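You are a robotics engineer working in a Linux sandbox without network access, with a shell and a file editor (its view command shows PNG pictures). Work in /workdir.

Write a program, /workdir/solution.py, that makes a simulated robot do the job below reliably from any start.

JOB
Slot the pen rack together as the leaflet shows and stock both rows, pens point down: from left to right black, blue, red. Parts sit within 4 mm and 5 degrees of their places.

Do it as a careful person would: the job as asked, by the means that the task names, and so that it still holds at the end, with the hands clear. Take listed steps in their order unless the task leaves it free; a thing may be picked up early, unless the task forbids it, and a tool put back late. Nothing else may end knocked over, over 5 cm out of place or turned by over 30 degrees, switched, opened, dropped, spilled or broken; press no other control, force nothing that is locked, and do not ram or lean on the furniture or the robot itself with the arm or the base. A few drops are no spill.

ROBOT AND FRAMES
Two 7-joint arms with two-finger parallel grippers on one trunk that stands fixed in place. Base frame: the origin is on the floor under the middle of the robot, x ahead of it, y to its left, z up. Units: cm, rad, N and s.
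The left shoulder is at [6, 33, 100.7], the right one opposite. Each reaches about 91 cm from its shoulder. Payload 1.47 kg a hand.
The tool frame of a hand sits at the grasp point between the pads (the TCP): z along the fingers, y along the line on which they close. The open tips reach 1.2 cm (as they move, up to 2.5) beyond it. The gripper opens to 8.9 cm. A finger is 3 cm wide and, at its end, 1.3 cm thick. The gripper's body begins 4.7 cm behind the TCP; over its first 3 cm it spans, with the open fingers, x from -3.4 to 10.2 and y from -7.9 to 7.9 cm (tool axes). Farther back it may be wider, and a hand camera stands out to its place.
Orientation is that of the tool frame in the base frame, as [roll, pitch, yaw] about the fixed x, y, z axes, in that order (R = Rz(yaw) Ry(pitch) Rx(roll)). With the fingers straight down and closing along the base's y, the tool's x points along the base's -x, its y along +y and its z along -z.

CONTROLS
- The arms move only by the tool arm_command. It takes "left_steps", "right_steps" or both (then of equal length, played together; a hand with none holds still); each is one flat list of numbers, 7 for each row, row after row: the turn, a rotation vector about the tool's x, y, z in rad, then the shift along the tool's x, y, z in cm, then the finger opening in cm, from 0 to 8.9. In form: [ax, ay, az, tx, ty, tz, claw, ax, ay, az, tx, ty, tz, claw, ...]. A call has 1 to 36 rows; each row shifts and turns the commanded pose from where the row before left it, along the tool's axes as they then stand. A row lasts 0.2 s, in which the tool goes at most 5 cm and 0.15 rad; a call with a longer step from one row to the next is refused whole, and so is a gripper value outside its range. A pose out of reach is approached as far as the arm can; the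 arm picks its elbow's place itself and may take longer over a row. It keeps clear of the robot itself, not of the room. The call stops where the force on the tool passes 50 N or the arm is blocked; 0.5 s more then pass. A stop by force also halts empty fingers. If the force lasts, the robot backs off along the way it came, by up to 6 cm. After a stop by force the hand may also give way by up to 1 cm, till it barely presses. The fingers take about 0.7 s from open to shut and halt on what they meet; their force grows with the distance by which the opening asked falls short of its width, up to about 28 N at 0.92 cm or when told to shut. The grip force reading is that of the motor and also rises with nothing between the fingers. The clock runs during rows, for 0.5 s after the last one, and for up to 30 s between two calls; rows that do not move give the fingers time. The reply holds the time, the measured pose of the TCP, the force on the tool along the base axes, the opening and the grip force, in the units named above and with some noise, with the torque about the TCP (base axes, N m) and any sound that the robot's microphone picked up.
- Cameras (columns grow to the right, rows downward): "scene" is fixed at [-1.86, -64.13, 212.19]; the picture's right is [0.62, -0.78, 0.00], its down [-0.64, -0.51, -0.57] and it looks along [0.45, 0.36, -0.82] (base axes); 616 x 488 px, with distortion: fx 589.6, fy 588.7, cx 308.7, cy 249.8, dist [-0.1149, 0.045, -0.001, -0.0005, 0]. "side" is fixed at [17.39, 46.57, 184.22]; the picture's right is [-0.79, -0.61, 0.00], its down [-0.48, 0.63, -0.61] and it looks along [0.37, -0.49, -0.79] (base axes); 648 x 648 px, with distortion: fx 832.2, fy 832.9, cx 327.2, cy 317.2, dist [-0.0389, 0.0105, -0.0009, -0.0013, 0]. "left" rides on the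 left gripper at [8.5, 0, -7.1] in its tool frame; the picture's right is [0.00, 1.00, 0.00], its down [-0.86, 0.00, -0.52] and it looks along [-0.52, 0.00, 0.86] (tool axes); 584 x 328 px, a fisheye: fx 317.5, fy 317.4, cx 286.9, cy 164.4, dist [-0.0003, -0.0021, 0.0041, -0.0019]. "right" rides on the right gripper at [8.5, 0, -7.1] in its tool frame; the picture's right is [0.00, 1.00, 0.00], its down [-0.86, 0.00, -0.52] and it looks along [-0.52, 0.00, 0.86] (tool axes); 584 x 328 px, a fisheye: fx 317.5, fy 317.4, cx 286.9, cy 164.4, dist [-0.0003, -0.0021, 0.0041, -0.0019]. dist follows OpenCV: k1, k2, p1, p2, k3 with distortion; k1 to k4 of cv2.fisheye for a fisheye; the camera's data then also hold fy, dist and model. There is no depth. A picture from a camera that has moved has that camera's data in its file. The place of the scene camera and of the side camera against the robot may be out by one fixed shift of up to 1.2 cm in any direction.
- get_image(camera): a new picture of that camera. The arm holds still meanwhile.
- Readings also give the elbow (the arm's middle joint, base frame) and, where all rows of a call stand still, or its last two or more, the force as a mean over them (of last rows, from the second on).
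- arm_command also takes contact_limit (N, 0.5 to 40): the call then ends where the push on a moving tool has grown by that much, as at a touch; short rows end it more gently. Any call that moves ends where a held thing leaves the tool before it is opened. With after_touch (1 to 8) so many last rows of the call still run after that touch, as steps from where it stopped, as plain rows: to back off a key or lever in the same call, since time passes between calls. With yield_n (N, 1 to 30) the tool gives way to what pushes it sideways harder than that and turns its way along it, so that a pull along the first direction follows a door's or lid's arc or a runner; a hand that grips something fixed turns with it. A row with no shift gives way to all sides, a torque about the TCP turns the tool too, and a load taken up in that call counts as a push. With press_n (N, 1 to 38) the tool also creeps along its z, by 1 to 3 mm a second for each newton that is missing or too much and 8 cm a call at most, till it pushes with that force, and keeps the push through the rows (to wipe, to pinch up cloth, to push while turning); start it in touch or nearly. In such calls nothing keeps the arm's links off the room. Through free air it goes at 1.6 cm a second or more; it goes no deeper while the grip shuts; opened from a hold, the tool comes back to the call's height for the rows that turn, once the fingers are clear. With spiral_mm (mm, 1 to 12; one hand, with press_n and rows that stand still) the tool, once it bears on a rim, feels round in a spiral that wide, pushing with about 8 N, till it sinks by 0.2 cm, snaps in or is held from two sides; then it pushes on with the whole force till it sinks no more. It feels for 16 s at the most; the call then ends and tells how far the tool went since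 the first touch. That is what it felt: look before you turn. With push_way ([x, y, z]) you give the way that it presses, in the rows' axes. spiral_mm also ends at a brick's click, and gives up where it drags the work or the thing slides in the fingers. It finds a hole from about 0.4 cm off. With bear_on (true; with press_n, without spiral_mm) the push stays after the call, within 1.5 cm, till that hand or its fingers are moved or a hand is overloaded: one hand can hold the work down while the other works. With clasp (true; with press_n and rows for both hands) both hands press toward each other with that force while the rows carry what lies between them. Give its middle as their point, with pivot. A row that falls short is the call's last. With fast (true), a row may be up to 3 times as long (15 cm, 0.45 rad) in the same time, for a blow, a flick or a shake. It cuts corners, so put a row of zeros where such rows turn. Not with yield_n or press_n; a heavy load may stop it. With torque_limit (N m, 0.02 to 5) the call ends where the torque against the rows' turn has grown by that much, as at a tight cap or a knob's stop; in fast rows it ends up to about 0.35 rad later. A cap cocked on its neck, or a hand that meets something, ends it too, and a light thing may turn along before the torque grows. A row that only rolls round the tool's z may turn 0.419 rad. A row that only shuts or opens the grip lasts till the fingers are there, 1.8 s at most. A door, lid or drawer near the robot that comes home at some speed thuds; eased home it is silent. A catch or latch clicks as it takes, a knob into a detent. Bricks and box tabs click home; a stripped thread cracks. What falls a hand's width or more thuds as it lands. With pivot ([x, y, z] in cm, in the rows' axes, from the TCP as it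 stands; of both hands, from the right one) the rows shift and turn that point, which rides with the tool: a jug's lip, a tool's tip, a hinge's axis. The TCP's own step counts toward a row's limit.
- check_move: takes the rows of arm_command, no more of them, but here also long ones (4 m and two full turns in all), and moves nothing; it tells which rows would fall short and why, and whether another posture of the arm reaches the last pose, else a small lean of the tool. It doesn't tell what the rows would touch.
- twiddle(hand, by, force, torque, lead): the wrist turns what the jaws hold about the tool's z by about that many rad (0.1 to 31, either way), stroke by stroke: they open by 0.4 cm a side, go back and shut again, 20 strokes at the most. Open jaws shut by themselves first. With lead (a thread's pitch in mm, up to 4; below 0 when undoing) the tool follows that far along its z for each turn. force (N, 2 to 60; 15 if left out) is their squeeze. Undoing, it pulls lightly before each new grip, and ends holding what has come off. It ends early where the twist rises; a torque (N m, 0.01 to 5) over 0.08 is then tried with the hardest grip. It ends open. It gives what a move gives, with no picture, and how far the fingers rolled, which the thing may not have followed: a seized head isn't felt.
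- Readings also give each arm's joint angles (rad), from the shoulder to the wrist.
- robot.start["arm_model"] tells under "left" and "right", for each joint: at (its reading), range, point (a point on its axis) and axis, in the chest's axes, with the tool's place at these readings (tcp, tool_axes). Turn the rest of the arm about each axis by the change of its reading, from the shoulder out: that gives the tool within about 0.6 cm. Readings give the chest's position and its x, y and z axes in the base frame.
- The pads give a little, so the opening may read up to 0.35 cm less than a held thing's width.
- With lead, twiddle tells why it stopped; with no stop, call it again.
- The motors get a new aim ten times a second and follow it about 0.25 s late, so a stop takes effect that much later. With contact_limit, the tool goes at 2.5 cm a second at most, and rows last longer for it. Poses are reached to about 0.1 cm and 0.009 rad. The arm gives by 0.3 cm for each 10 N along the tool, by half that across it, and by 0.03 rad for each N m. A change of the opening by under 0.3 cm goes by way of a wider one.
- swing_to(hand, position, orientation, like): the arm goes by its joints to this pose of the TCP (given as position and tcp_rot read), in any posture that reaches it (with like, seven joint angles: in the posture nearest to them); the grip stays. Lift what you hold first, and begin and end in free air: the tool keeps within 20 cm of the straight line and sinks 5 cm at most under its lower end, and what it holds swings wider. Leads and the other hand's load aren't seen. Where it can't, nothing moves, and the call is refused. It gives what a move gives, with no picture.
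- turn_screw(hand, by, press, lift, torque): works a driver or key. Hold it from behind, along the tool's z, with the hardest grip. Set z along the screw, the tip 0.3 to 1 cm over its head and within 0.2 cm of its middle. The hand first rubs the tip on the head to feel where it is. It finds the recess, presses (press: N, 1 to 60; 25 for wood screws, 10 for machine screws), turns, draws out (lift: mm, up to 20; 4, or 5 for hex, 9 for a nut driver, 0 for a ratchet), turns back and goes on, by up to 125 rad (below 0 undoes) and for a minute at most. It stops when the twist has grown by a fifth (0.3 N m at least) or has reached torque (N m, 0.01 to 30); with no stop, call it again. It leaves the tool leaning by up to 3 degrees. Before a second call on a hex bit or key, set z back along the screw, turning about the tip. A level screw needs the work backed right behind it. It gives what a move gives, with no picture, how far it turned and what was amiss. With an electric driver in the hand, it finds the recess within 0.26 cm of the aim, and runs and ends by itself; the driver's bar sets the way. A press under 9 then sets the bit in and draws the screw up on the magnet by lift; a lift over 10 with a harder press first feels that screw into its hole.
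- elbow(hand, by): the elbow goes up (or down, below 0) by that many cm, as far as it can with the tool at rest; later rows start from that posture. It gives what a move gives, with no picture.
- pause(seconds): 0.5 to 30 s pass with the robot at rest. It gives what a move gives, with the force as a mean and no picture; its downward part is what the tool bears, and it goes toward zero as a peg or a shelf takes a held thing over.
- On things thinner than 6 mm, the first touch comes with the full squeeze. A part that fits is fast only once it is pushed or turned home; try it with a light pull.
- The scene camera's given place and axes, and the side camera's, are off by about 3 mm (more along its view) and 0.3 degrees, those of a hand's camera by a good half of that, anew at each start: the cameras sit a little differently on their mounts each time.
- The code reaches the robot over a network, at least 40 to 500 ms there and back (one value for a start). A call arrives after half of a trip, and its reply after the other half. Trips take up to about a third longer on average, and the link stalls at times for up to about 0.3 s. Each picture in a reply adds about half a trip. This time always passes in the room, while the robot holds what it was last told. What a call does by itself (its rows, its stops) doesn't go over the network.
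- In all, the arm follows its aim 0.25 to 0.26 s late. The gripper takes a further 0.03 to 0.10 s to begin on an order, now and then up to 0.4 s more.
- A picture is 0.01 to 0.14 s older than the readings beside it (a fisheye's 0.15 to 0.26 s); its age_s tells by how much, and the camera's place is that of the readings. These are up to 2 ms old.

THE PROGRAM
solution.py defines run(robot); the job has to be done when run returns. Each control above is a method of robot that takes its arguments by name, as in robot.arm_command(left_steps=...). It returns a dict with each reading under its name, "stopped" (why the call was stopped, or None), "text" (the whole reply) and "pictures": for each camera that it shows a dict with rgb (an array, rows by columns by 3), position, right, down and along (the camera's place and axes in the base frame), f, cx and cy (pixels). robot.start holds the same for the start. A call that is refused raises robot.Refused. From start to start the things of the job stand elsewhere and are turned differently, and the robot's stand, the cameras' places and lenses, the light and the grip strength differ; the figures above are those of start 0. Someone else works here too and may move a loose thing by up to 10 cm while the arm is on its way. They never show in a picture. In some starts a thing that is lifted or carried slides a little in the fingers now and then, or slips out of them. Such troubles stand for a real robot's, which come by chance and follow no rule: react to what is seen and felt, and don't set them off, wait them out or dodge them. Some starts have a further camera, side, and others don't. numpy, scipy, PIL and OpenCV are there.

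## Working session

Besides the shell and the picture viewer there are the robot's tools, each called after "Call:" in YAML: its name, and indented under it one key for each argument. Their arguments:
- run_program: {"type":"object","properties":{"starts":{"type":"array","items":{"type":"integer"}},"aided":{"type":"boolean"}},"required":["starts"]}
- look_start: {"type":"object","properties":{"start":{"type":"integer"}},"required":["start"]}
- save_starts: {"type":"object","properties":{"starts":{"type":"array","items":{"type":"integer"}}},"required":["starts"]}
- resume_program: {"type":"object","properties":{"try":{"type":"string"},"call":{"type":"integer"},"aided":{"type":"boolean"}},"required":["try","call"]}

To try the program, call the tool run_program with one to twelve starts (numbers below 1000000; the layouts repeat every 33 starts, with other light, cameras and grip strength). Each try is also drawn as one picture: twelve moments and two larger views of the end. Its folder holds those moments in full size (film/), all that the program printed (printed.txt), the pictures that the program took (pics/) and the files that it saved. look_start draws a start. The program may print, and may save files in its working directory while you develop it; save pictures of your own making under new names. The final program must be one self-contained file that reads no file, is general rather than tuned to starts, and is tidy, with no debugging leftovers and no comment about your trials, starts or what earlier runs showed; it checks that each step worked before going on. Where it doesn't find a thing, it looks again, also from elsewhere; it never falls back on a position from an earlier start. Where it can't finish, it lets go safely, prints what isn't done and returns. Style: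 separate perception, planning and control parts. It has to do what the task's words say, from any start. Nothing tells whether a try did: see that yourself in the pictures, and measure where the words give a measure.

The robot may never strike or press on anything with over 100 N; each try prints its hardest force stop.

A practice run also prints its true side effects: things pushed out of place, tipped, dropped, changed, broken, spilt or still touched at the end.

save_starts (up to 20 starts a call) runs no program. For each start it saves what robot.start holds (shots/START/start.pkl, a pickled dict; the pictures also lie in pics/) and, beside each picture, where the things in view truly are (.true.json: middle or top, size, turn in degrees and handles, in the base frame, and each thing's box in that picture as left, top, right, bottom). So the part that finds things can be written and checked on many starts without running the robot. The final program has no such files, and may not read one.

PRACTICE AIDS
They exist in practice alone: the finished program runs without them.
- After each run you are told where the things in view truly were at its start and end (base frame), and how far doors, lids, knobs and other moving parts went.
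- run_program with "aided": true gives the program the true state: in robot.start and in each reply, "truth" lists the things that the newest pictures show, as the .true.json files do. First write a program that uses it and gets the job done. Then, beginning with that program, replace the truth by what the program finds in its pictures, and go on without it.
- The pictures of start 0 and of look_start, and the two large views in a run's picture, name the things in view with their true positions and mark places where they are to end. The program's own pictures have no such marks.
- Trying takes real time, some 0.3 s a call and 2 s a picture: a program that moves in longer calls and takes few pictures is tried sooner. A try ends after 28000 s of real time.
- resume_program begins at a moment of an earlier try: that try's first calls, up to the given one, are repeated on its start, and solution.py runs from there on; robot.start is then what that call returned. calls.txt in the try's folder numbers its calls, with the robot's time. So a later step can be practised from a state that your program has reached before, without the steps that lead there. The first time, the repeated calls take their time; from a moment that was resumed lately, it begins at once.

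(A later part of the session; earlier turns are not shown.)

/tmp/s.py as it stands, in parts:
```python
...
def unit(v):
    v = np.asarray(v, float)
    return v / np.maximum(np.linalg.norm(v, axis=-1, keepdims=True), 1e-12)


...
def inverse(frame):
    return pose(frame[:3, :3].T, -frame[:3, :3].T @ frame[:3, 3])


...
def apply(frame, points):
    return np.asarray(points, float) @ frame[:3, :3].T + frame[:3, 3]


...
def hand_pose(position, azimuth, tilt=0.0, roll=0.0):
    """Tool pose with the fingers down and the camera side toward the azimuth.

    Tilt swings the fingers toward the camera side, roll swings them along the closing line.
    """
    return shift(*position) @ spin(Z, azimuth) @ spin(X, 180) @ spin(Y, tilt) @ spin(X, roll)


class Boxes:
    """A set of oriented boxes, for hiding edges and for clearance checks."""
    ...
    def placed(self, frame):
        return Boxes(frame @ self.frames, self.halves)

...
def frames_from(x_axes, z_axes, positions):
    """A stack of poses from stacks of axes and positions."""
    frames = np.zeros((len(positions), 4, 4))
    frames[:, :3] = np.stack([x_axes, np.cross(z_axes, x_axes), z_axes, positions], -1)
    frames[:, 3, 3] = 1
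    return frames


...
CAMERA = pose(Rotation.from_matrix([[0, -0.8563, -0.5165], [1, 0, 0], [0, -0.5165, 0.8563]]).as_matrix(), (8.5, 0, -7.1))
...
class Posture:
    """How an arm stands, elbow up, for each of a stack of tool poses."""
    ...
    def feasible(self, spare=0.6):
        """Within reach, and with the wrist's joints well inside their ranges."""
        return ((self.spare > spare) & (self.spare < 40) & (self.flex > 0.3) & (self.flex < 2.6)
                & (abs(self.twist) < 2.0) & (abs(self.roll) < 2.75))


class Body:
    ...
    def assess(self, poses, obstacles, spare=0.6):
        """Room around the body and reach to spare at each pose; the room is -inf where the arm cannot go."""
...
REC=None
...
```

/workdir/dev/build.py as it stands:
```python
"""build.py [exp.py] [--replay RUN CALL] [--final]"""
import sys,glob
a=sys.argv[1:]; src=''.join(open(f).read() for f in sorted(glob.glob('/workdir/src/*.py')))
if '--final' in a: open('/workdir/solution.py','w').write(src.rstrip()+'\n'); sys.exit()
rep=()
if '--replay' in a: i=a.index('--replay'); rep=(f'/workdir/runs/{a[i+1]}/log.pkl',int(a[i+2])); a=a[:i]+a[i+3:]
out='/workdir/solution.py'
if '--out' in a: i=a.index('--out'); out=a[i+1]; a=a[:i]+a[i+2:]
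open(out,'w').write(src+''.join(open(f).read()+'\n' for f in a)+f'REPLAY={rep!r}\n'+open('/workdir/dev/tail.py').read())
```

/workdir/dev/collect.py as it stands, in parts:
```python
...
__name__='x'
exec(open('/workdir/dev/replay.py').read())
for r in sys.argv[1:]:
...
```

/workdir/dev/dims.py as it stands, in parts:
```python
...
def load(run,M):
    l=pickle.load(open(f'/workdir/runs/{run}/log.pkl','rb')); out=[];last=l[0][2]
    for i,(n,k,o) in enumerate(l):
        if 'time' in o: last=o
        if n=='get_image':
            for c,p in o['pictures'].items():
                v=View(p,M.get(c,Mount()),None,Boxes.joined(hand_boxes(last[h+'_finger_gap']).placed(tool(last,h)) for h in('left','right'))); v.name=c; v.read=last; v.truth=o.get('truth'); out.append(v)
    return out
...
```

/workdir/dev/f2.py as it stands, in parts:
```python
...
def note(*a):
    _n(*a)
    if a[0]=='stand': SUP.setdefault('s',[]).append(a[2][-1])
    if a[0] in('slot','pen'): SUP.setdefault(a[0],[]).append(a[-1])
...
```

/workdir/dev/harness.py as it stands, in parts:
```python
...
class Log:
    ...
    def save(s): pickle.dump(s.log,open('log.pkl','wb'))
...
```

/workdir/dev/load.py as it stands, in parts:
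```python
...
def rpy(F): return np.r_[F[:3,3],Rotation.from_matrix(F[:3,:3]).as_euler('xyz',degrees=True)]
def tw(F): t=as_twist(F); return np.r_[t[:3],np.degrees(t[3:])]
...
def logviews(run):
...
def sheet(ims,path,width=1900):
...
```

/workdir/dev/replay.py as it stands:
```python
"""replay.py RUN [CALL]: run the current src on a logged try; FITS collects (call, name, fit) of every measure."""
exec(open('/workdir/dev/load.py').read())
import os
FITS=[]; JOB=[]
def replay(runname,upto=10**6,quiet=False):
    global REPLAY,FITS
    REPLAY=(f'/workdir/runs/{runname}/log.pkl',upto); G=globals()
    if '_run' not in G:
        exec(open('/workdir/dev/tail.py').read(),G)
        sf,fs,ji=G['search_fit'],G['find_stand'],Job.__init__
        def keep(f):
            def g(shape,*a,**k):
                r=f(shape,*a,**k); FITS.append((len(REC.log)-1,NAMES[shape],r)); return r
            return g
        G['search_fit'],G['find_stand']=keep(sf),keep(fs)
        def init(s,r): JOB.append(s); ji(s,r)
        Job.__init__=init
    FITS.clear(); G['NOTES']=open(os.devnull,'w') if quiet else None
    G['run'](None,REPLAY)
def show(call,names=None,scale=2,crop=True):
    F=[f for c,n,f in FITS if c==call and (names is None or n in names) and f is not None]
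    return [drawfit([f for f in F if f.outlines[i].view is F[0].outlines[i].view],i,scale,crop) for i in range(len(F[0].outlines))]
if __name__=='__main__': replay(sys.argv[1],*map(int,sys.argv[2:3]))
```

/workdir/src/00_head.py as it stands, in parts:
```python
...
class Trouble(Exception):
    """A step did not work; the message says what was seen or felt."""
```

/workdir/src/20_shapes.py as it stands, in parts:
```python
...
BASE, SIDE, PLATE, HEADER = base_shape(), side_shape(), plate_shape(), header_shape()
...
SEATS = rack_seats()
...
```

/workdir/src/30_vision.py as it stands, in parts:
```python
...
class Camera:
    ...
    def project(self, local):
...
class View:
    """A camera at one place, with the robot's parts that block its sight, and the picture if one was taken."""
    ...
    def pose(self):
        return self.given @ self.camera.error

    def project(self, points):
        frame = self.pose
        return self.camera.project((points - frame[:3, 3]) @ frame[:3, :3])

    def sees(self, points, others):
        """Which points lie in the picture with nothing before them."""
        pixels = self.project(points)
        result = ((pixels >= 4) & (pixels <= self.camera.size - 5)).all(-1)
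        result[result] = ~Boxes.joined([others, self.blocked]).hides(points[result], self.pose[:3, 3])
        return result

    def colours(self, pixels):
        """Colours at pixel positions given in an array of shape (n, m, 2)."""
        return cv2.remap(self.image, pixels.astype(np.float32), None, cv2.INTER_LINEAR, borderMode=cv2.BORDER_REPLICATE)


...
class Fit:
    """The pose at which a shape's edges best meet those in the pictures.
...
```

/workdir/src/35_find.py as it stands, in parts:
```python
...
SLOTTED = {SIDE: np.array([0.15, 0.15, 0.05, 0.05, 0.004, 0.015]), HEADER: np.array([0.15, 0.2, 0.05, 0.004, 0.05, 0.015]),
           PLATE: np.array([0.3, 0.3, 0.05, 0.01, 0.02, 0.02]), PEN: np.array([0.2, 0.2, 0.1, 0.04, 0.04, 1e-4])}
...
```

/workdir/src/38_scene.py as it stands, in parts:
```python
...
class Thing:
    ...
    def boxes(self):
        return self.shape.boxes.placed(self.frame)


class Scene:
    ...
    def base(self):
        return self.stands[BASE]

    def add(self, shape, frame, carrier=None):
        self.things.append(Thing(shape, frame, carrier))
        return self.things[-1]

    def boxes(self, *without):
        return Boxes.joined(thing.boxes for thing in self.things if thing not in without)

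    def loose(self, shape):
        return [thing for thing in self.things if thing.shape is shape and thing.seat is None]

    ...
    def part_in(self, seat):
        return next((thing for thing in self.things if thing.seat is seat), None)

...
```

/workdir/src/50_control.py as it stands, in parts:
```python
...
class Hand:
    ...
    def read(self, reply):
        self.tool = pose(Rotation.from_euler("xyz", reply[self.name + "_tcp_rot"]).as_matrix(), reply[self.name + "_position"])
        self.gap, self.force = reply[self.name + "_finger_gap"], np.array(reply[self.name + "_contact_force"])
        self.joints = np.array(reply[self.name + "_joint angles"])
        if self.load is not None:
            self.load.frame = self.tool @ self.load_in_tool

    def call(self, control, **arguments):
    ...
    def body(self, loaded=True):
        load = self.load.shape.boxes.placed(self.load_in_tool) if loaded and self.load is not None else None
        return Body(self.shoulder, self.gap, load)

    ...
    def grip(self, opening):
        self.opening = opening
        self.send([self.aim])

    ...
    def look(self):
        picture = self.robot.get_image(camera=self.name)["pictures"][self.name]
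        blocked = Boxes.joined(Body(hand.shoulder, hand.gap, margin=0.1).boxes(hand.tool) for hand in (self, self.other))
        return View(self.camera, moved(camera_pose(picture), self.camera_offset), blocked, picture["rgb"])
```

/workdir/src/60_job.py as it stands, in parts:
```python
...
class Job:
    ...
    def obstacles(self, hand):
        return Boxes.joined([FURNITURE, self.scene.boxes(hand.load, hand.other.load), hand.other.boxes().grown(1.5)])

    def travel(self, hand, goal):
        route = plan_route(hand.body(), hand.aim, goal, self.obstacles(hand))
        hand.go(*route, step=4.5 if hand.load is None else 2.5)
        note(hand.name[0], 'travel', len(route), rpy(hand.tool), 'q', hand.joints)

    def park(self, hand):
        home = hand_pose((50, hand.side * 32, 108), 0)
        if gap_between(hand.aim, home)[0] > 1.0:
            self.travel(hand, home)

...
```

```bash
cd /workdir; grep -v "^  " runs/014_start1/notes.txt | awk '/^\[77 /{p=1} p' | grep -v "travel\|settle" | cut -c1-700
```

```text
[77 203s] measure base [60.94  1.98 73.99 -0.06 -0.1   0.3 ] d [-0.   -0.02  0.02 -0.15 -0.06  0.2 ] [207 188] [278 216] 0.79
[77 203s] load side panel d [-0.18  0.05  0.19  0.14 -0.57 -0.46] [74 80] [136  97] 0.65
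[81 236s] l arm_c {'contact_limit': 3.0} [62.44 -4.65 85.18] F [0.3 0.2 0.5] gap 0.49 stopped in row 9 (left hand): the force on the tool changed by as much as was asked; the commanded pose now lies on the row's line, as far along as the tool got
[81 236s] before [ 0.03 -0.03  1.15  0.27 -0.19 -0.26] [0.3 0.2 0.5]
[82 254s] l arm_c {'press_n': 8, 'spiral_mm': 4, 'push_way': [-0.017999028015746276, 0.0005925575478157663, 0.9998378287832687]} [63.   -4.55 85.05] F [-1.7  1.   7.6] gap 0.54 the left tool went since the first touch: [0.57, 0.13, -0.1]
[82 254s] TEXT rot: [3.136, -0.031, -0.004] | left_contact_force: [-1.7, 1.0, 7.6] | left_mean force: [-0.73, 1.13, 7.22] | left_moment: [0.1, -0.21, 0.01] | left_finger_gap: 0.54 | left_finger_force: 26.4 | left_joint angles: [0.572, 0.852, 0.024, 1.129, -0.035, 1.133, 0.599] | left_elbow: [27.36, 18.7, 115.88] | right_position: [43.48, -0.02, 87.54] | right_tcp_rot: [-2.0, -0.039, -1.944] | right_contact_force: [-0.2, 0.3, -0.5] | right_mean force: [-0.01, -0.02, -0.07] | right_moment: [0.01, -0.01, -0.01] | right_finger_gap: 8.89 | right_finger_force: 0.0 | right_joint angles: [0.688, 0.356, 0.473, 2.206, -1.445, 1.328, -2.257] | right_elbow: [15.71, -21.93, 126.46] | left joints allow a 
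[82 254s] after [ 0.71  0.01  1.   -0.09 -0.94 -0.21] [-1.7  1.   7.6] [('side panel', [61.0, 8.6, 80.8], -90.0, 0), ('hole plate', [72.9, -3.1, 75.4], -94.0, 0), ('side panel', [61.9, -4.6, 81.9], -90.0, 3), ('hole plate', [79.1, -3.5, 75.4], -94.0, 0), ('header panel', [66.8, 26.6, 80.8], -90.0, 7), ('pen rack base', [61.0, 2.0, 76.7], -90.0, 0)]
[82 254s] before [ 0.71  0.01  1.   -0.09 -0.94 -0.21] [-1.7  1.   7.6]
[83 271s] l arm_c {'press_n': 8, 'spiral_mm': 4, 'push_way': [-0.03099503507190413, -0.005589937394702289, 0.9995039071463475]} [63.36 -4.72 85.03] F [0.8 1.7 7.1] gap 0.54 the left tool went since the first touch: [0.33, -0.17, -0.05]
[83 271s] TEXT .136, -0.037, -0.012] | left_contact_force: [0.8, 1.7, 7.1] | left_mean force: [-0.98, -0.16, 7.36] | left_moment: [0.2, -0.37, 0.09] | left_finger_gap: 0.54 | left_finger_force: 26.8 | left_joint angles: [0.578, 0.871, 0.019, 1.098, -0.044, 1.145, 0.595] | left_elbow: [27.72, 18.77, 115.59] | right_position: [43.48, -0.02, 87.54] | right_tcp_rot: [-2.0, -0.039, -1.944] | right_contact_force: [0.2, 0.4, 0.6] | right_mean force: [-0.04, -0.02, 0.02] | right_moment: [-0.03, 0.01, 0.02] | right_finger_gap: 8.89 | right_finger_force: 0.0 | right_joint angles: [0.688, 0.356, 0.473, 2.206, -1.445, 1.328, -2.257] | right_elbow: [15.71, -21.93, 126.46] | left joints allow a turn about
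[83 271s] after [ 1.13 -0.05  0.97  0.54 -1.29 -0.66] [0.8 1.7 7.1] [('side panel', [61.0, 8.6, 80.8], -90.0, 0), ('hole plate', [72.9, -3.1, 75.4], -94.0, 0), ('side panel', [62.2, -4.7, 81.8], -91.0, 4), ('hole plate', [79.1, -3.5, 75.4], -94.0, 0), ('header panel', [66.8, 26.6, 80.8], -90.0, 7), ('pen rack base', [61.0, 2.0, 76.7], -90.0, 0)]
[83 271s] before [ 1.13 -0.05  0.97  0.54 -1.29 -0.66] [0.8 1.7 7.1]
[84 289s] l arm_c {'press_n': 8, 'spiral_mm': 4, 'push_way': [-0.036991558411180805, 0.0055887967208282565, 0.9992999499437222]} [63.41 -4.89 84.99] F [-1.6  5.4  7.7] gap 0.54 the left tool went since the first touch: [0.04, -0.15, -0.03]
[84 289s] TEXT 3.129, -0.035, -0.009] | left_contact_force: [-1.6, 5.4, 7.7] | left_mean force: [-0.48, 2.34, 7.45] | left_moment: [0.48, -0.26, 0.08] | left_finger_gap: 0.54 | left_finger_force: 26.6 | left_joint angles: [0.583, 0.887, 0.017, 1.07, -0.047, 1.164, 0.602] | left_elbow: [27.7, 18.53, 115.14] | right_position: [43.48, -0.01, 87.54] | right_tcp_rot: [-2.0, -0.039, -1.944] | right_contact_force: [0.1, -0.3, -0.2] | right_mean force: [0.11, 0.04, 0.01] | right_moment: [-0.02, -0.01, 0.03] | right_finger_gap: 8.89 | right_finger_force: 0.0 | right_joint angles: [0.688, 0.356, 0.473, 2.206, -1.445, 1.328, -2.257] | right_elbow: [15.71, -21.93, 126.46] | left joints allow a turn abou
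[84 289s] after [ 1.16 -0.16  0.94  0.95 -1.17 -0.48] [-1.6  5.4  7.7] [('side panel', [61.0, 8.6, 80.8], -90.0, 0), ('hole plate', [72.9, -3.1, 75.4], -94.0, 0), ('side panel', [62.3, -4.8, 81.8], -90.0, 5), ('hole plate', [79.1, -3.5, 75.4], -94.0, 0), ('header panel', [66.8, 26.6, 80.8], -90.0, 7), ('pen rack base', [61.0, 2.0, 76.7], -90.0, 0)]
Traceback (most recent call last):
<run_path>.Trouble: not in
[84 289s] cpu 29
```

```bash
cd /workdir && cat > dev/x5.py <<'E'
def closeup(self,hand,target,eye):
    rnd=np.random.default_rng(0); n=4000; eyes=np.array(eye)+rnd.normal(size=(n,3))*rnd.uniform(0.2,2.5,(n,1))
    along=unit(unit(np.array(target)-eyes)+0.25*rnd.normal(size=(n,3)))
    tools=frames_from(unit(np.cross(along,rnd.normal(size=(n,3)))),along,eyes)@inverse(CAMERA)
    P=Posture(hand.shoulder,tools); ok=P.feasible(2.0)&(abs(P.roll)<2.3)&(abs(P.twist)<1.7); tools,eyes=tools[ok],eyes[ok]
    ok=hand.body().assess(tools,self.obstacles(hand))[0]>1.2; tools,eyes=tools[ok],eyes[ok]
    for i in np.argsort(np.linalg.norm(eyes-eye,axis=1))[:40]:
        if View(hand.camera,tools[i]@CAMERA,hand.body().hand.placed(tools[i])).sees(np.array([target],float),Boxes())[0]:
            try: self.travel(hand,tools[i])
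            except Trouble as e: note(e); continue
            note('closeup',target,eyes[i]); return hand.look()
    note('none',target,eye)
def fill(self,seat):
    if seat is SEATS[0]: return _fill(self,seat)
    L,R=self.hands; side=self.scene.part_in(SEATS[0]).frame; base=self.scene.base.frame
    self.park(L)
    for t,e in [((-3.95,0,6),(-3.95,-10,9)),((1.65,0,9.4),(1.65,-10,11)),((5,0,11.5),(5,-10,13))]: closeup(self,R,apply(side,t),apply(side,e))
    closeup(self,R,apply(base,(-6,-6.6,2)),apply(base,(-8,-6.6,13)))
    self.park(R)
    for t,e in [((-3.95,0,6),(-13,0,9)),((1.65,0,9.4),(-5,0,17)),((-3.95,0,6),(-3.95,9,10))]: closeup(self,L,apply(side,t),apply(side,e))
    P=self.scene.loose(PLATE)[0].frame
    closeup(self,L,apply(P,(0,6.6,0)),apply(P,(0,6.6,13)))
    raise Trouble('done')
_fill=Job.fill; Job.fill=fill
E
python3 dev/build.py dev/x5.py --replay 013_start1 62
```

```text
(no output)
```

Call:
resume_program:
  try: "013_start1"
  call: 62
  aided: true

```text
start 1: the program ran to its end; ended at 249 s after 20 calls; force stops 0; side effects: none; picture: runs/015_start1/film.png
truly, at the start (base frame, cm): side panel middle [57.1, 26.6, 80.8], turned 0.0 degrees; hole plate middle [72.9, -3.1, 75.4], turned -94.0 degrees; side panel middle [61.6, 26.6, 80.8], turned -180.0 degrees; hole plate middle [79.1, -3.5, 75.4], turned -94.0 degrees; header panel middle [66.5, 26.6, 80.8], turned -90.0 degrees; click pen middle [57.8, -13.7, 81.7], turned -115.0 degrees; click pen middle [56.2, -17.5, 81.7], turned -45.0 degrees; click pen middle [54.5, -21.1, 81.7], turned 25.0 degrees; click pen middle [62.2, -15.5, 81.7], turned 95.0 degrees; click pen middle [60.3, -19.4, 81.7], turned 165.0 degrees; click pen middle [58.6, -23.3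, 81.7], turned -125.0 degrees; panel holder middle [61.6, 26.6, 75.0], turned -90.0 degrees; pen rack base middle [61.0, 2.0, 76.7], turned -90.0 degrees
truly, at the end (base frame, cm): side panel middle [61.0, 8.6, 80.8], turned -90.0 degrees; hole plate middle [72.9, -3.1, 75.4], turned -94.0 degrees; side panel middle [61.6, 26.6, 80.8], turned -180.0 degrees; hole plate middle [79.1, -3.5, 75.4], turned -94.0 degrees; header panel middle [66.5, 26.6, 80.8], turned -90.0 degrees; click pen middle [57.8, -13.7, 81.7], turned -115.0 degrees; click pen middle [56.2, -17.5, 81.7], turned -45.0 degrees; click pen middle [54.5, -21.1, 81.7], turned 25.0 degrees; click pen middle [62.2, -15.5, 81.7], turned 95.0 degrees; click pen middle [60.3, -19.4, 81.7], turned 165.0 degrees; click pen middle [58.6, -23.3, 81.7], turned -125.0 degrees; plate rest middle [76.0, -3.3, 74.6], turned -94.0 degrees; pen rack base middle [61.0, 2.0, 76.7], turned -90.0 degrees; leaflet middle [95.8, -6.4, 87.3], turned -86.0 degrees; panel holder middle [61.6, 26.6, 75.0], turned -90.0 degrees; pen block middle [58.3, -18.4, 76.5], turned -115.0 degrees
 run
    try: _run(REC)
         ~~~~^^^^^
  File "solution.py", line 1490, in run
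    Job(robot).work()
    ~~~~~~~~~~~~~~~^^
  File "solution.py", line 1484, in work
    self.fill(seat)
    ~~~~~~~~~^^^^^^
  File "solution.py", line 1513, in fill
    raise Trouble('done')
<run_path>.Trouble: done
```

```bash
cd /workdir; grep -v "^  " runs/015_start1/notes.txt | awk '/^\[62 /{p=1} p' | grep -v "travel\|settle" | cut -c1-200; cat > dev/g5.py <<'E'
exec(open('/workdir/dev/load.py').read())
V,c,l=logviews('015_start1'); V=[v for v in V if v.call>62]
sheet([cv2.resize(l[v.call][2]['pictures'][v.name]['rgb'][...,::-1],None,fx=1.6,fy=1.6,interpolation=cv2.INTER_CUBIC) for v in V],'v/a.png')
E
python3 dev/g5.py
```

```text
[62 164s] measure base [60.94  2.   73.97  0.09 -0.04  0.1 ] d [-0.01  0.03 -0.02  0.03 -0.   -0.06] [247 292] [285 323] 0.88
[62 164s] measure side panel [60.94  8.64 74.53  0.21  0.13 -0.03] d [-0.01  0.07 -0.07  0.35  0.08 -0.08] [87 89] [119 116] 0.73
[62 164s] SEATED left side panel [ 0.01  0.03 -0.05] [ 0.12  0.17 -0.14]
[64 198s] closeup [57.    8.62 80.54] [57.27 -1.44 83.56]
[66 204s] closeup [62.61  8.6  83.93] [62.53 -1.31 85.58]
[68 206s] closeup [65.96  8.59 86.02] [65.88 -1.32 87.58]
[70 212s] closeup [54.95 -4.61 75.95] [53.32 -4.68 86.96]
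[73 222s] closeup [57.    8.62 80.54] [47.73  8.57 83.36]
[75 226s] closeup [62.61  8.6  83.93] [56.23  8.75 91.41]
[78 237s] closeup [57.    8.62 80.54] [56.84 17.71 84.72]
[81 248s] closeup [73.32  3.57 75.45] [72.84  3.19 88.47]
Traceback (most recent call last):
<run_path>.Trouble: done
[82 248s] cpu 33
```

View /workdir/v/a.png

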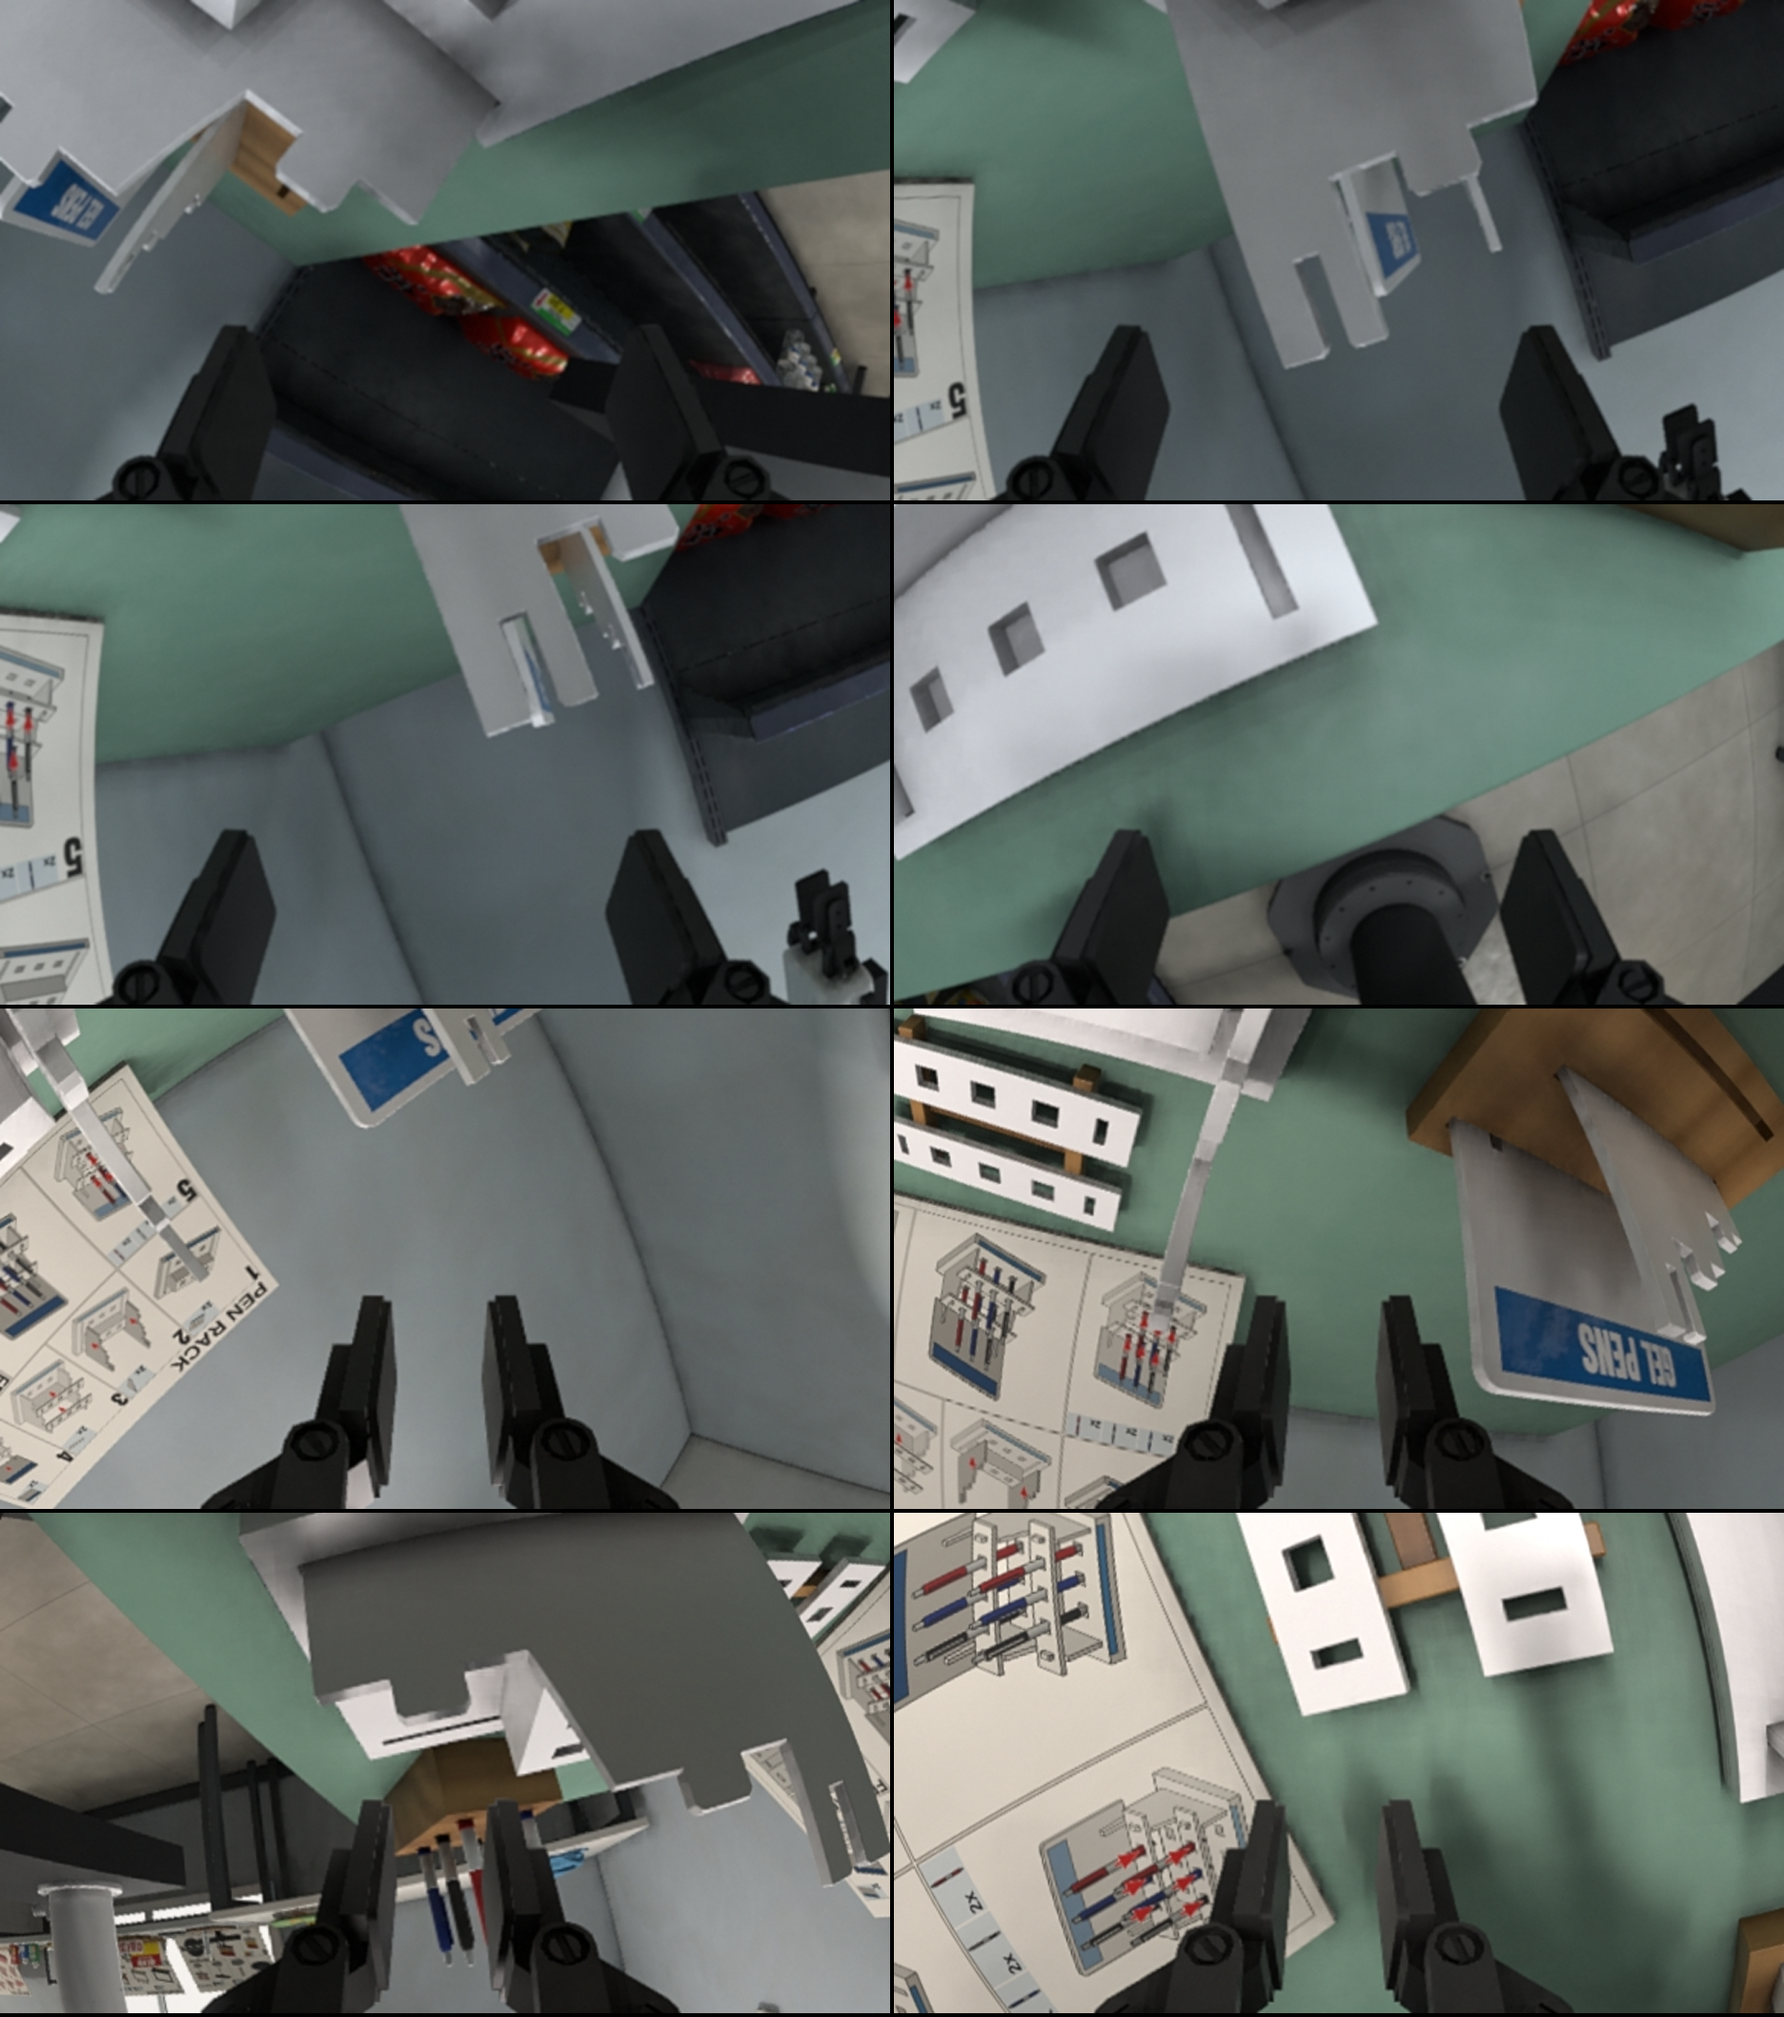

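```bash
cd /workdir && cat >> dev/load.py <<'E'
def flatten(v,F,x0,x1,z0,z1,y,res=0.02,ax='xz'):
    a,b=np.meshgrid(np.arange(x0,x1,res),np.arange(z1,z0,-res)); c=0*a+y
    P=np.stack({'xz':[a,c,b],'yz':[c,a,b],'yx':[b,a,c]}[ax],-1)
    im=np.ascontiguousarray(np.clip(v.colours(v.project(apply(F,P)))[...,::-1],0,255).astype(np.uint8))
    for x in np.arange(np.ceil(x0),x1):
        cv2.putText(im,f'{x:.0f}',(int((x-x0)/res),12),0,.4,(0,255,255))
        for z in np.arange(np.ceil(z0),z1): cv2.circle(im,(int((x-x0)/res),int((z1-z)/res)),1,(0,255,255),-1)
    for z in np.arange(np.ceil(z0),z1): cv2.putText(im,f'{z:.0f}',(0,int((z1-z)/res)),0,.4,(0,255,255))
    return im
E
cat > dev/g5.py <<'E'
__name__='x'
exec(open('/workdir/dev/replay.py').read())
replay('013_start1',62,quiet=True); J=JOB[-1]
V,c,l=logviews('015_start1')
for h in J.hands: c[h.name].error=h.camera.error
V=[v for v in V if v.call>62]; s=J.scene.part_in(SEATS[0])
f=Fit(SIDE,s.frame,[V[i] for i in (0,1,2,4,5,6)],SLOTTED[SIDE],J.scene.boxes(s)); print(rpy(f.frame),f.hits,f.counts)
ims=[]
for i in (0,1,6):
    g=Fit(SIDE,f.frame,[V[i]],np.array([.1,.01,.1,.001,.005,.001]),J.scene.boxes(s)); print(tw(inverse(f.frame)@g.frame))
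    eye=apply(inverse(g.frame),V[i].pose[:3,3]); r=.008
    im=flatten(V[i],g.frame,-7,7,4.5,13,0.25*np.sign(eye[1]),r)
    for p in SIDE.points[SIDE.points[:,1]>0]: cv2.circle(im,(int((p[0]+7)/r),int((13-p[2])/r)),2,(0,0,255),-1)
    ims.append(im if i==6 else im[600:,:900] if i==0 else im[:700,800:])
sheet(ims,'v/a.png')
E
python3 dev/g5.py
```

```text
ENDOFLOG end
[61.    8.56 74.55 -0.34 -0.   -0.2 ] [28 22 18 61 39 75] [ 62  81  64 110  58 143]
[-0.05 -0.    0.03 -0.   -0.08  0.  ]
[-0.05  0.01 -0.05 -0.04  0.1   0.03]
[-0.   -0.   -0.03  0.    0.26 -0.05]
```

View /workdir/v/a.png

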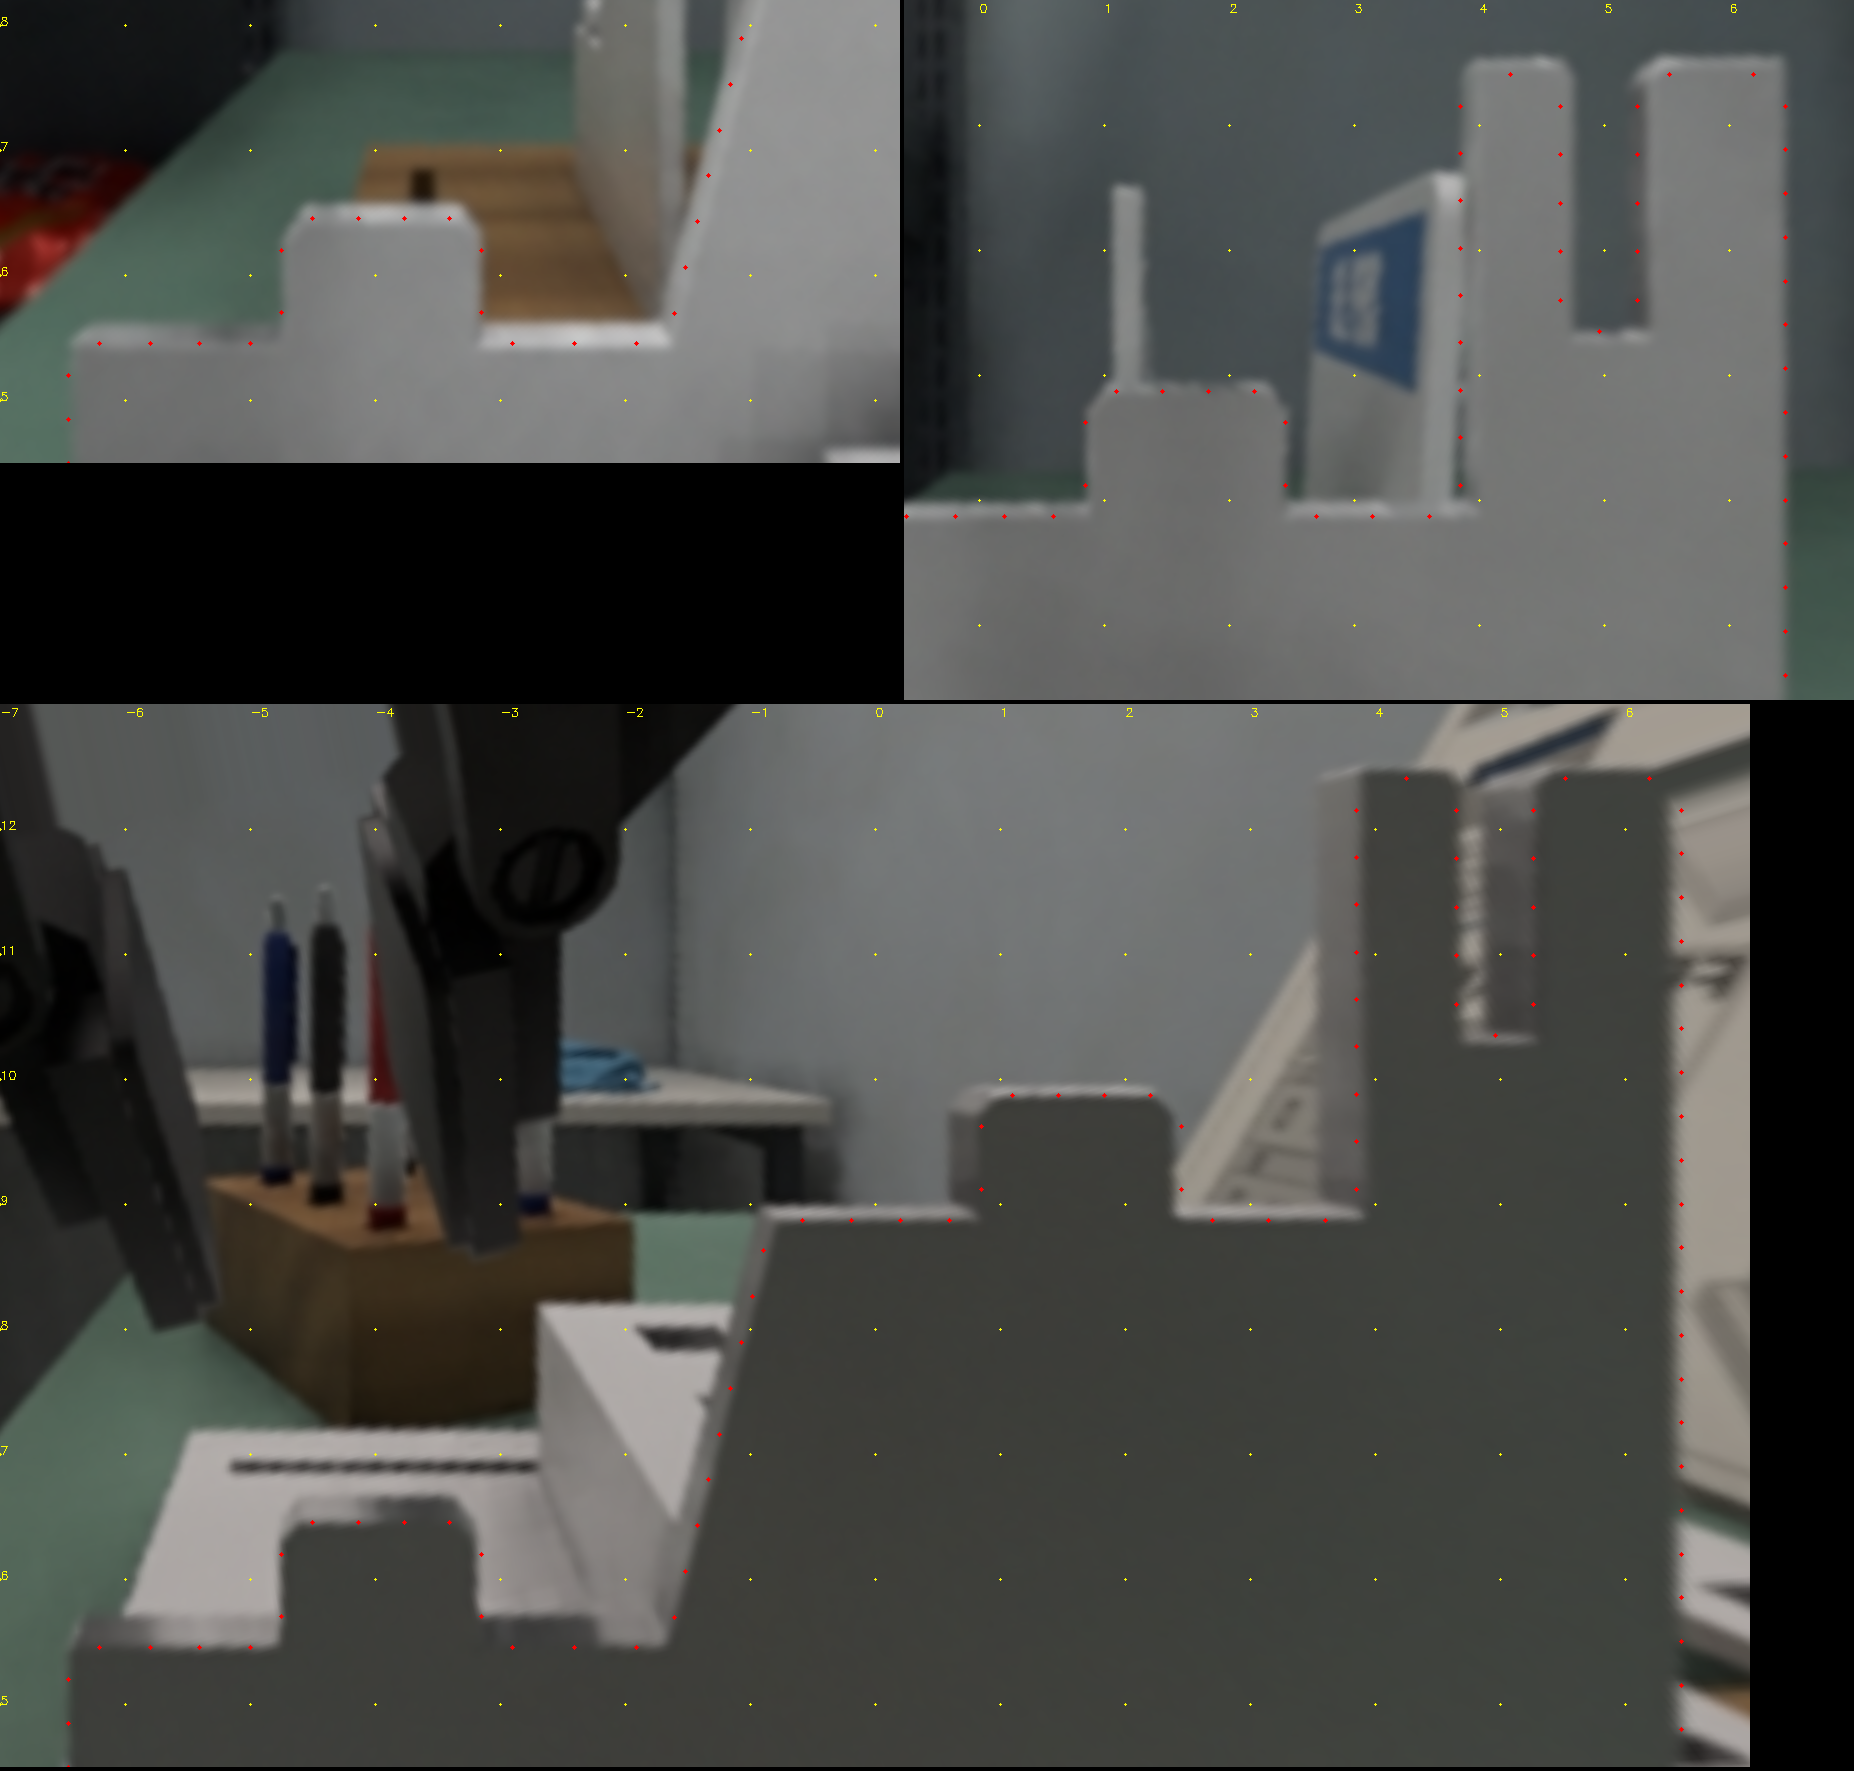

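```bash
cd /workdir && cat > dev/track.py <<'E'
"""track.py RUN [name...]: when the true poses changed"""
import pickle,sys,numpy as np
l=pickle.load(open(f'/workdir/runs/{sys.argv[1]}/log.pkl','rb')); known={}
for i,(n,k,o) in enumerate(l):
    if n not in('start','get_image'): continue
    for t in o.get('truth') or []:
        if 'yaw' not in t or (sys.argv[2:] and not any(a in t['name'] for a in sys.argv[2:])): continue
        key=(tuple(t['centre']),t['yaw'],t['tilt']); S=known.setdefault(t['name'],set())
        if key not in S and i>12: print(i,t['name'],*key)
        S.add(key)
E
python3 dev/track.py 013_start1 header holder; python3 dev/track.py 013_start2 header holder;python3 - <<'E'
import pickle
l=pickle.load(open('/workdir/runs/013_start1/log.pkl','rb'))
print({t['name']:t['size'] for n,k,o in l[:13] for t in o.get('truth') or [] if 'size' in t})
from PIL import Image
import numpy as np
Image.fromarray(np.vstack([np.hstack([l[i][2]['pictures']['left']['rgb'] for i in (67,72)])])).resize((1752,492)).save('/workdir/v/a.png')
E
```

```text
72 header panel (66.8, 26.6, 80.8) -90.0 7
46 header panel (74.9, 23.4, 80.8) -93.0 3
46 panel holder (70.0, 23.6, 75.0) -93.0 0
81 header panel (75.2, 23.4, 80.8) -93.0 7
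{'side panel': [0.5, 12.9, 12.4], 'hole plate': [16.6, 3.8, 0.5], 'header panel': [17.6, 0.5, 12.5], 'click pen': [1.3, 1.1, 14.2], 'panel holder': [20.0, 12.5, 2.0], 'pen rack base': [17.0, 15.1, 5.4], 'plate rest': [11.4, 11.0, 1.2], 'pen block': [12.5, 9.0, 5.0], 'leaflet': [42.0, 19.3, 26.5]}
```

View /workdir/v/a.png

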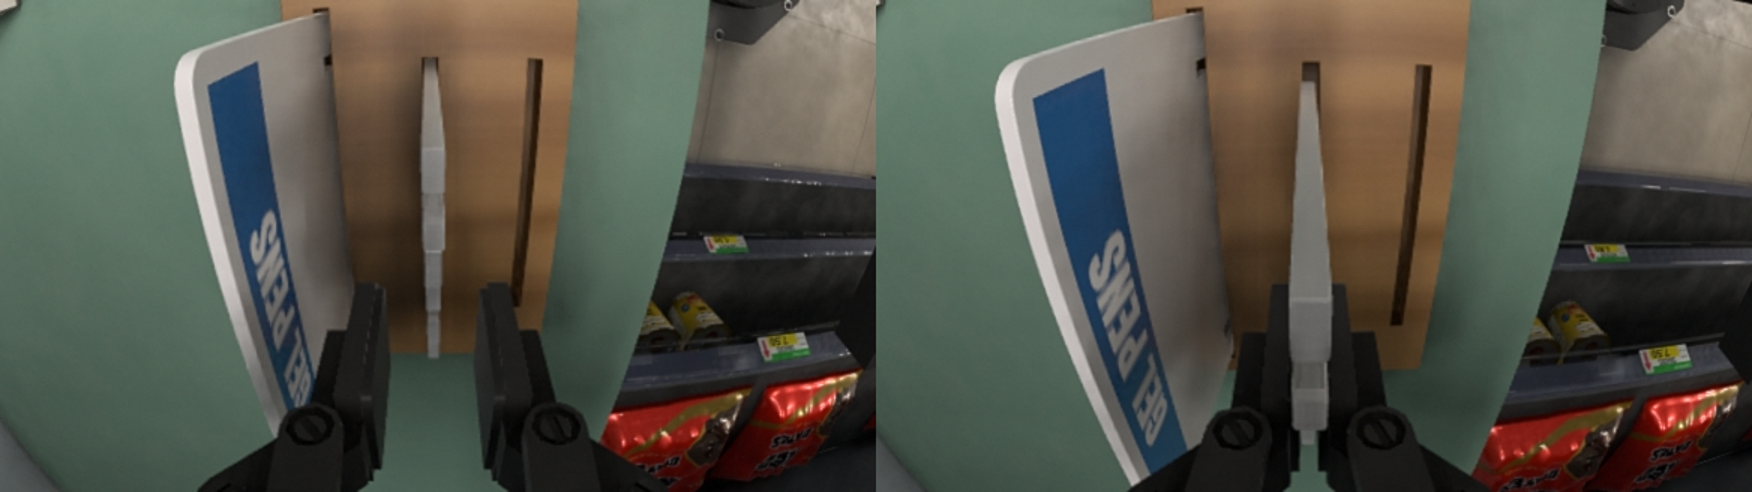

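```bash
cd /workdir && cat > dev/x6.py <<'E'
exec(open('/workdir/dev/x5.py').read().split('def fill')[0])
def fill(self,seat):
    if seat is SEATS[0]: return _fill(self,seat)
    L,R=self.hands
    self.travel(L,hand_pose((58,12,104),90))
    closeup(self,R,(58,12,108),(58,-14,108))
    for g in (0.5,2.4,4.0,5.8,8.9):
        L.grip(g); R.look()
    L.grip(2.4); self.travel(L,hand_pose((58,12,104),0)); R.look()
    for h in (L,R):
        o=h.call('elbow',hand=h.name,by=10); note(o['text'][-600:])
    note(REC.check_move(left_steps=[0,0,0,0,0,-3,2.4]))
    raise Trouble('done')
_fill=Job.fill; Job.fill=fill
E
python3 dev/build.py dev/x6.py --replay 013_start1 62
```

```text
(no output)
```

Call:
resume_program:
  try: "013_start1"
  call: 62
  aided: true

```text
start 1: the program ran to its end; ended at 217 s after 19 calls; force stops 0; side effects: none; picture: runs/016_start1/film.png
truly, at the start (base frame, cm): side panel middle [57.1, 26.6, 80.8], turned 0.0 degrees; hole plate middle [72.9, -3.1, 75.4], turned -94.0 degrees; side panel middle [61.6, 26.6, 80.8], turned -180.0 degrees; hole plate middle [79.1, -3.5, 75.4], turned -94.0 degrees; header panel middle [66.5, 26.6, 80.8], turned -90.0 degrees; click pen middle [57.8, -13.7, 81.7], turned -115.0 degrees; click pen middle [56.2, -17.5, 81.7], turned -45.0 degrees; click pen middle [54.5, -21.1, 81.7], turned 25.0 degrees; click pen middle [62.2, -15.5, 81.7], turned 95.0 degrees; click pen middle [60.3, -19.4, 81.7], turned 165.0 degrees; click pen middle [58.6, -23.3, 81.7], turned -125.0 degrees; panel holder middle [61.6, 26.6, 75.0], turned -90.0 degrees; pen rack base middle [61.0, 2.0, 76.7], turned -90.0 degrees
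truly, at the end (base frame, cm): side panel middle [61.0, 8.6, 80.8], turned -90.0 degrees; hole plate middle [72.9, -3.1, 75.4], turned -94.0 degrees; side panel middle [61.6, 26.6, 80.8], turned -180.0 degrees; hole plate middle [79.1, -3.5, 75.4], turned -94.0 degrees; header panel middle [66.5, 26.6, 80.8], turned -90.0 degrees; click pen middle [57.8, -13.7, 81.7], turned -115.0 degrees; click pen middle [56.2, -17.5, 81.7], turned -45.0 degrees; click pen middle [54.5, -21.1, 81.7], turned 25.0 degrees; click pen middle [62.2, -15.5, 81.7], turned 95.0 degrees; click pen middle [60.3, -19.4, 81.7], turned 165.0 degrees; click pen middle [58.6, -23.3, 81.7], turned -125.0 degrees; pen rack base middle [61.0, 2.0, 76.7], turned -90.0 degrees; panel holder middle [61.6, 26.6, 75.0], turned -90.0 degrees; pen block middle [58.3, -18.4, 76.5], turned -115.0 degrees; plate rest middle [76.0, -3.3, 74.6], turned -94.0 degrees; leaflet middle [95.8, -6.4, 87.3], turned -86.0 degrees
 run
    try: _run(REC)
         ~~~~^^^^^
  File "solution.py", line 1490, in run
    Job(robot).work()
    ~~~~~~~~~~~~~~~^^
  File "solution.py", line 1484, in work
    self.fill(seat)
    ~~~~~~~~~^^^^^^
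  File "solution.py", line 1503, in fill
    raise Trouble('done')
<run_path>.Trouble: done
```

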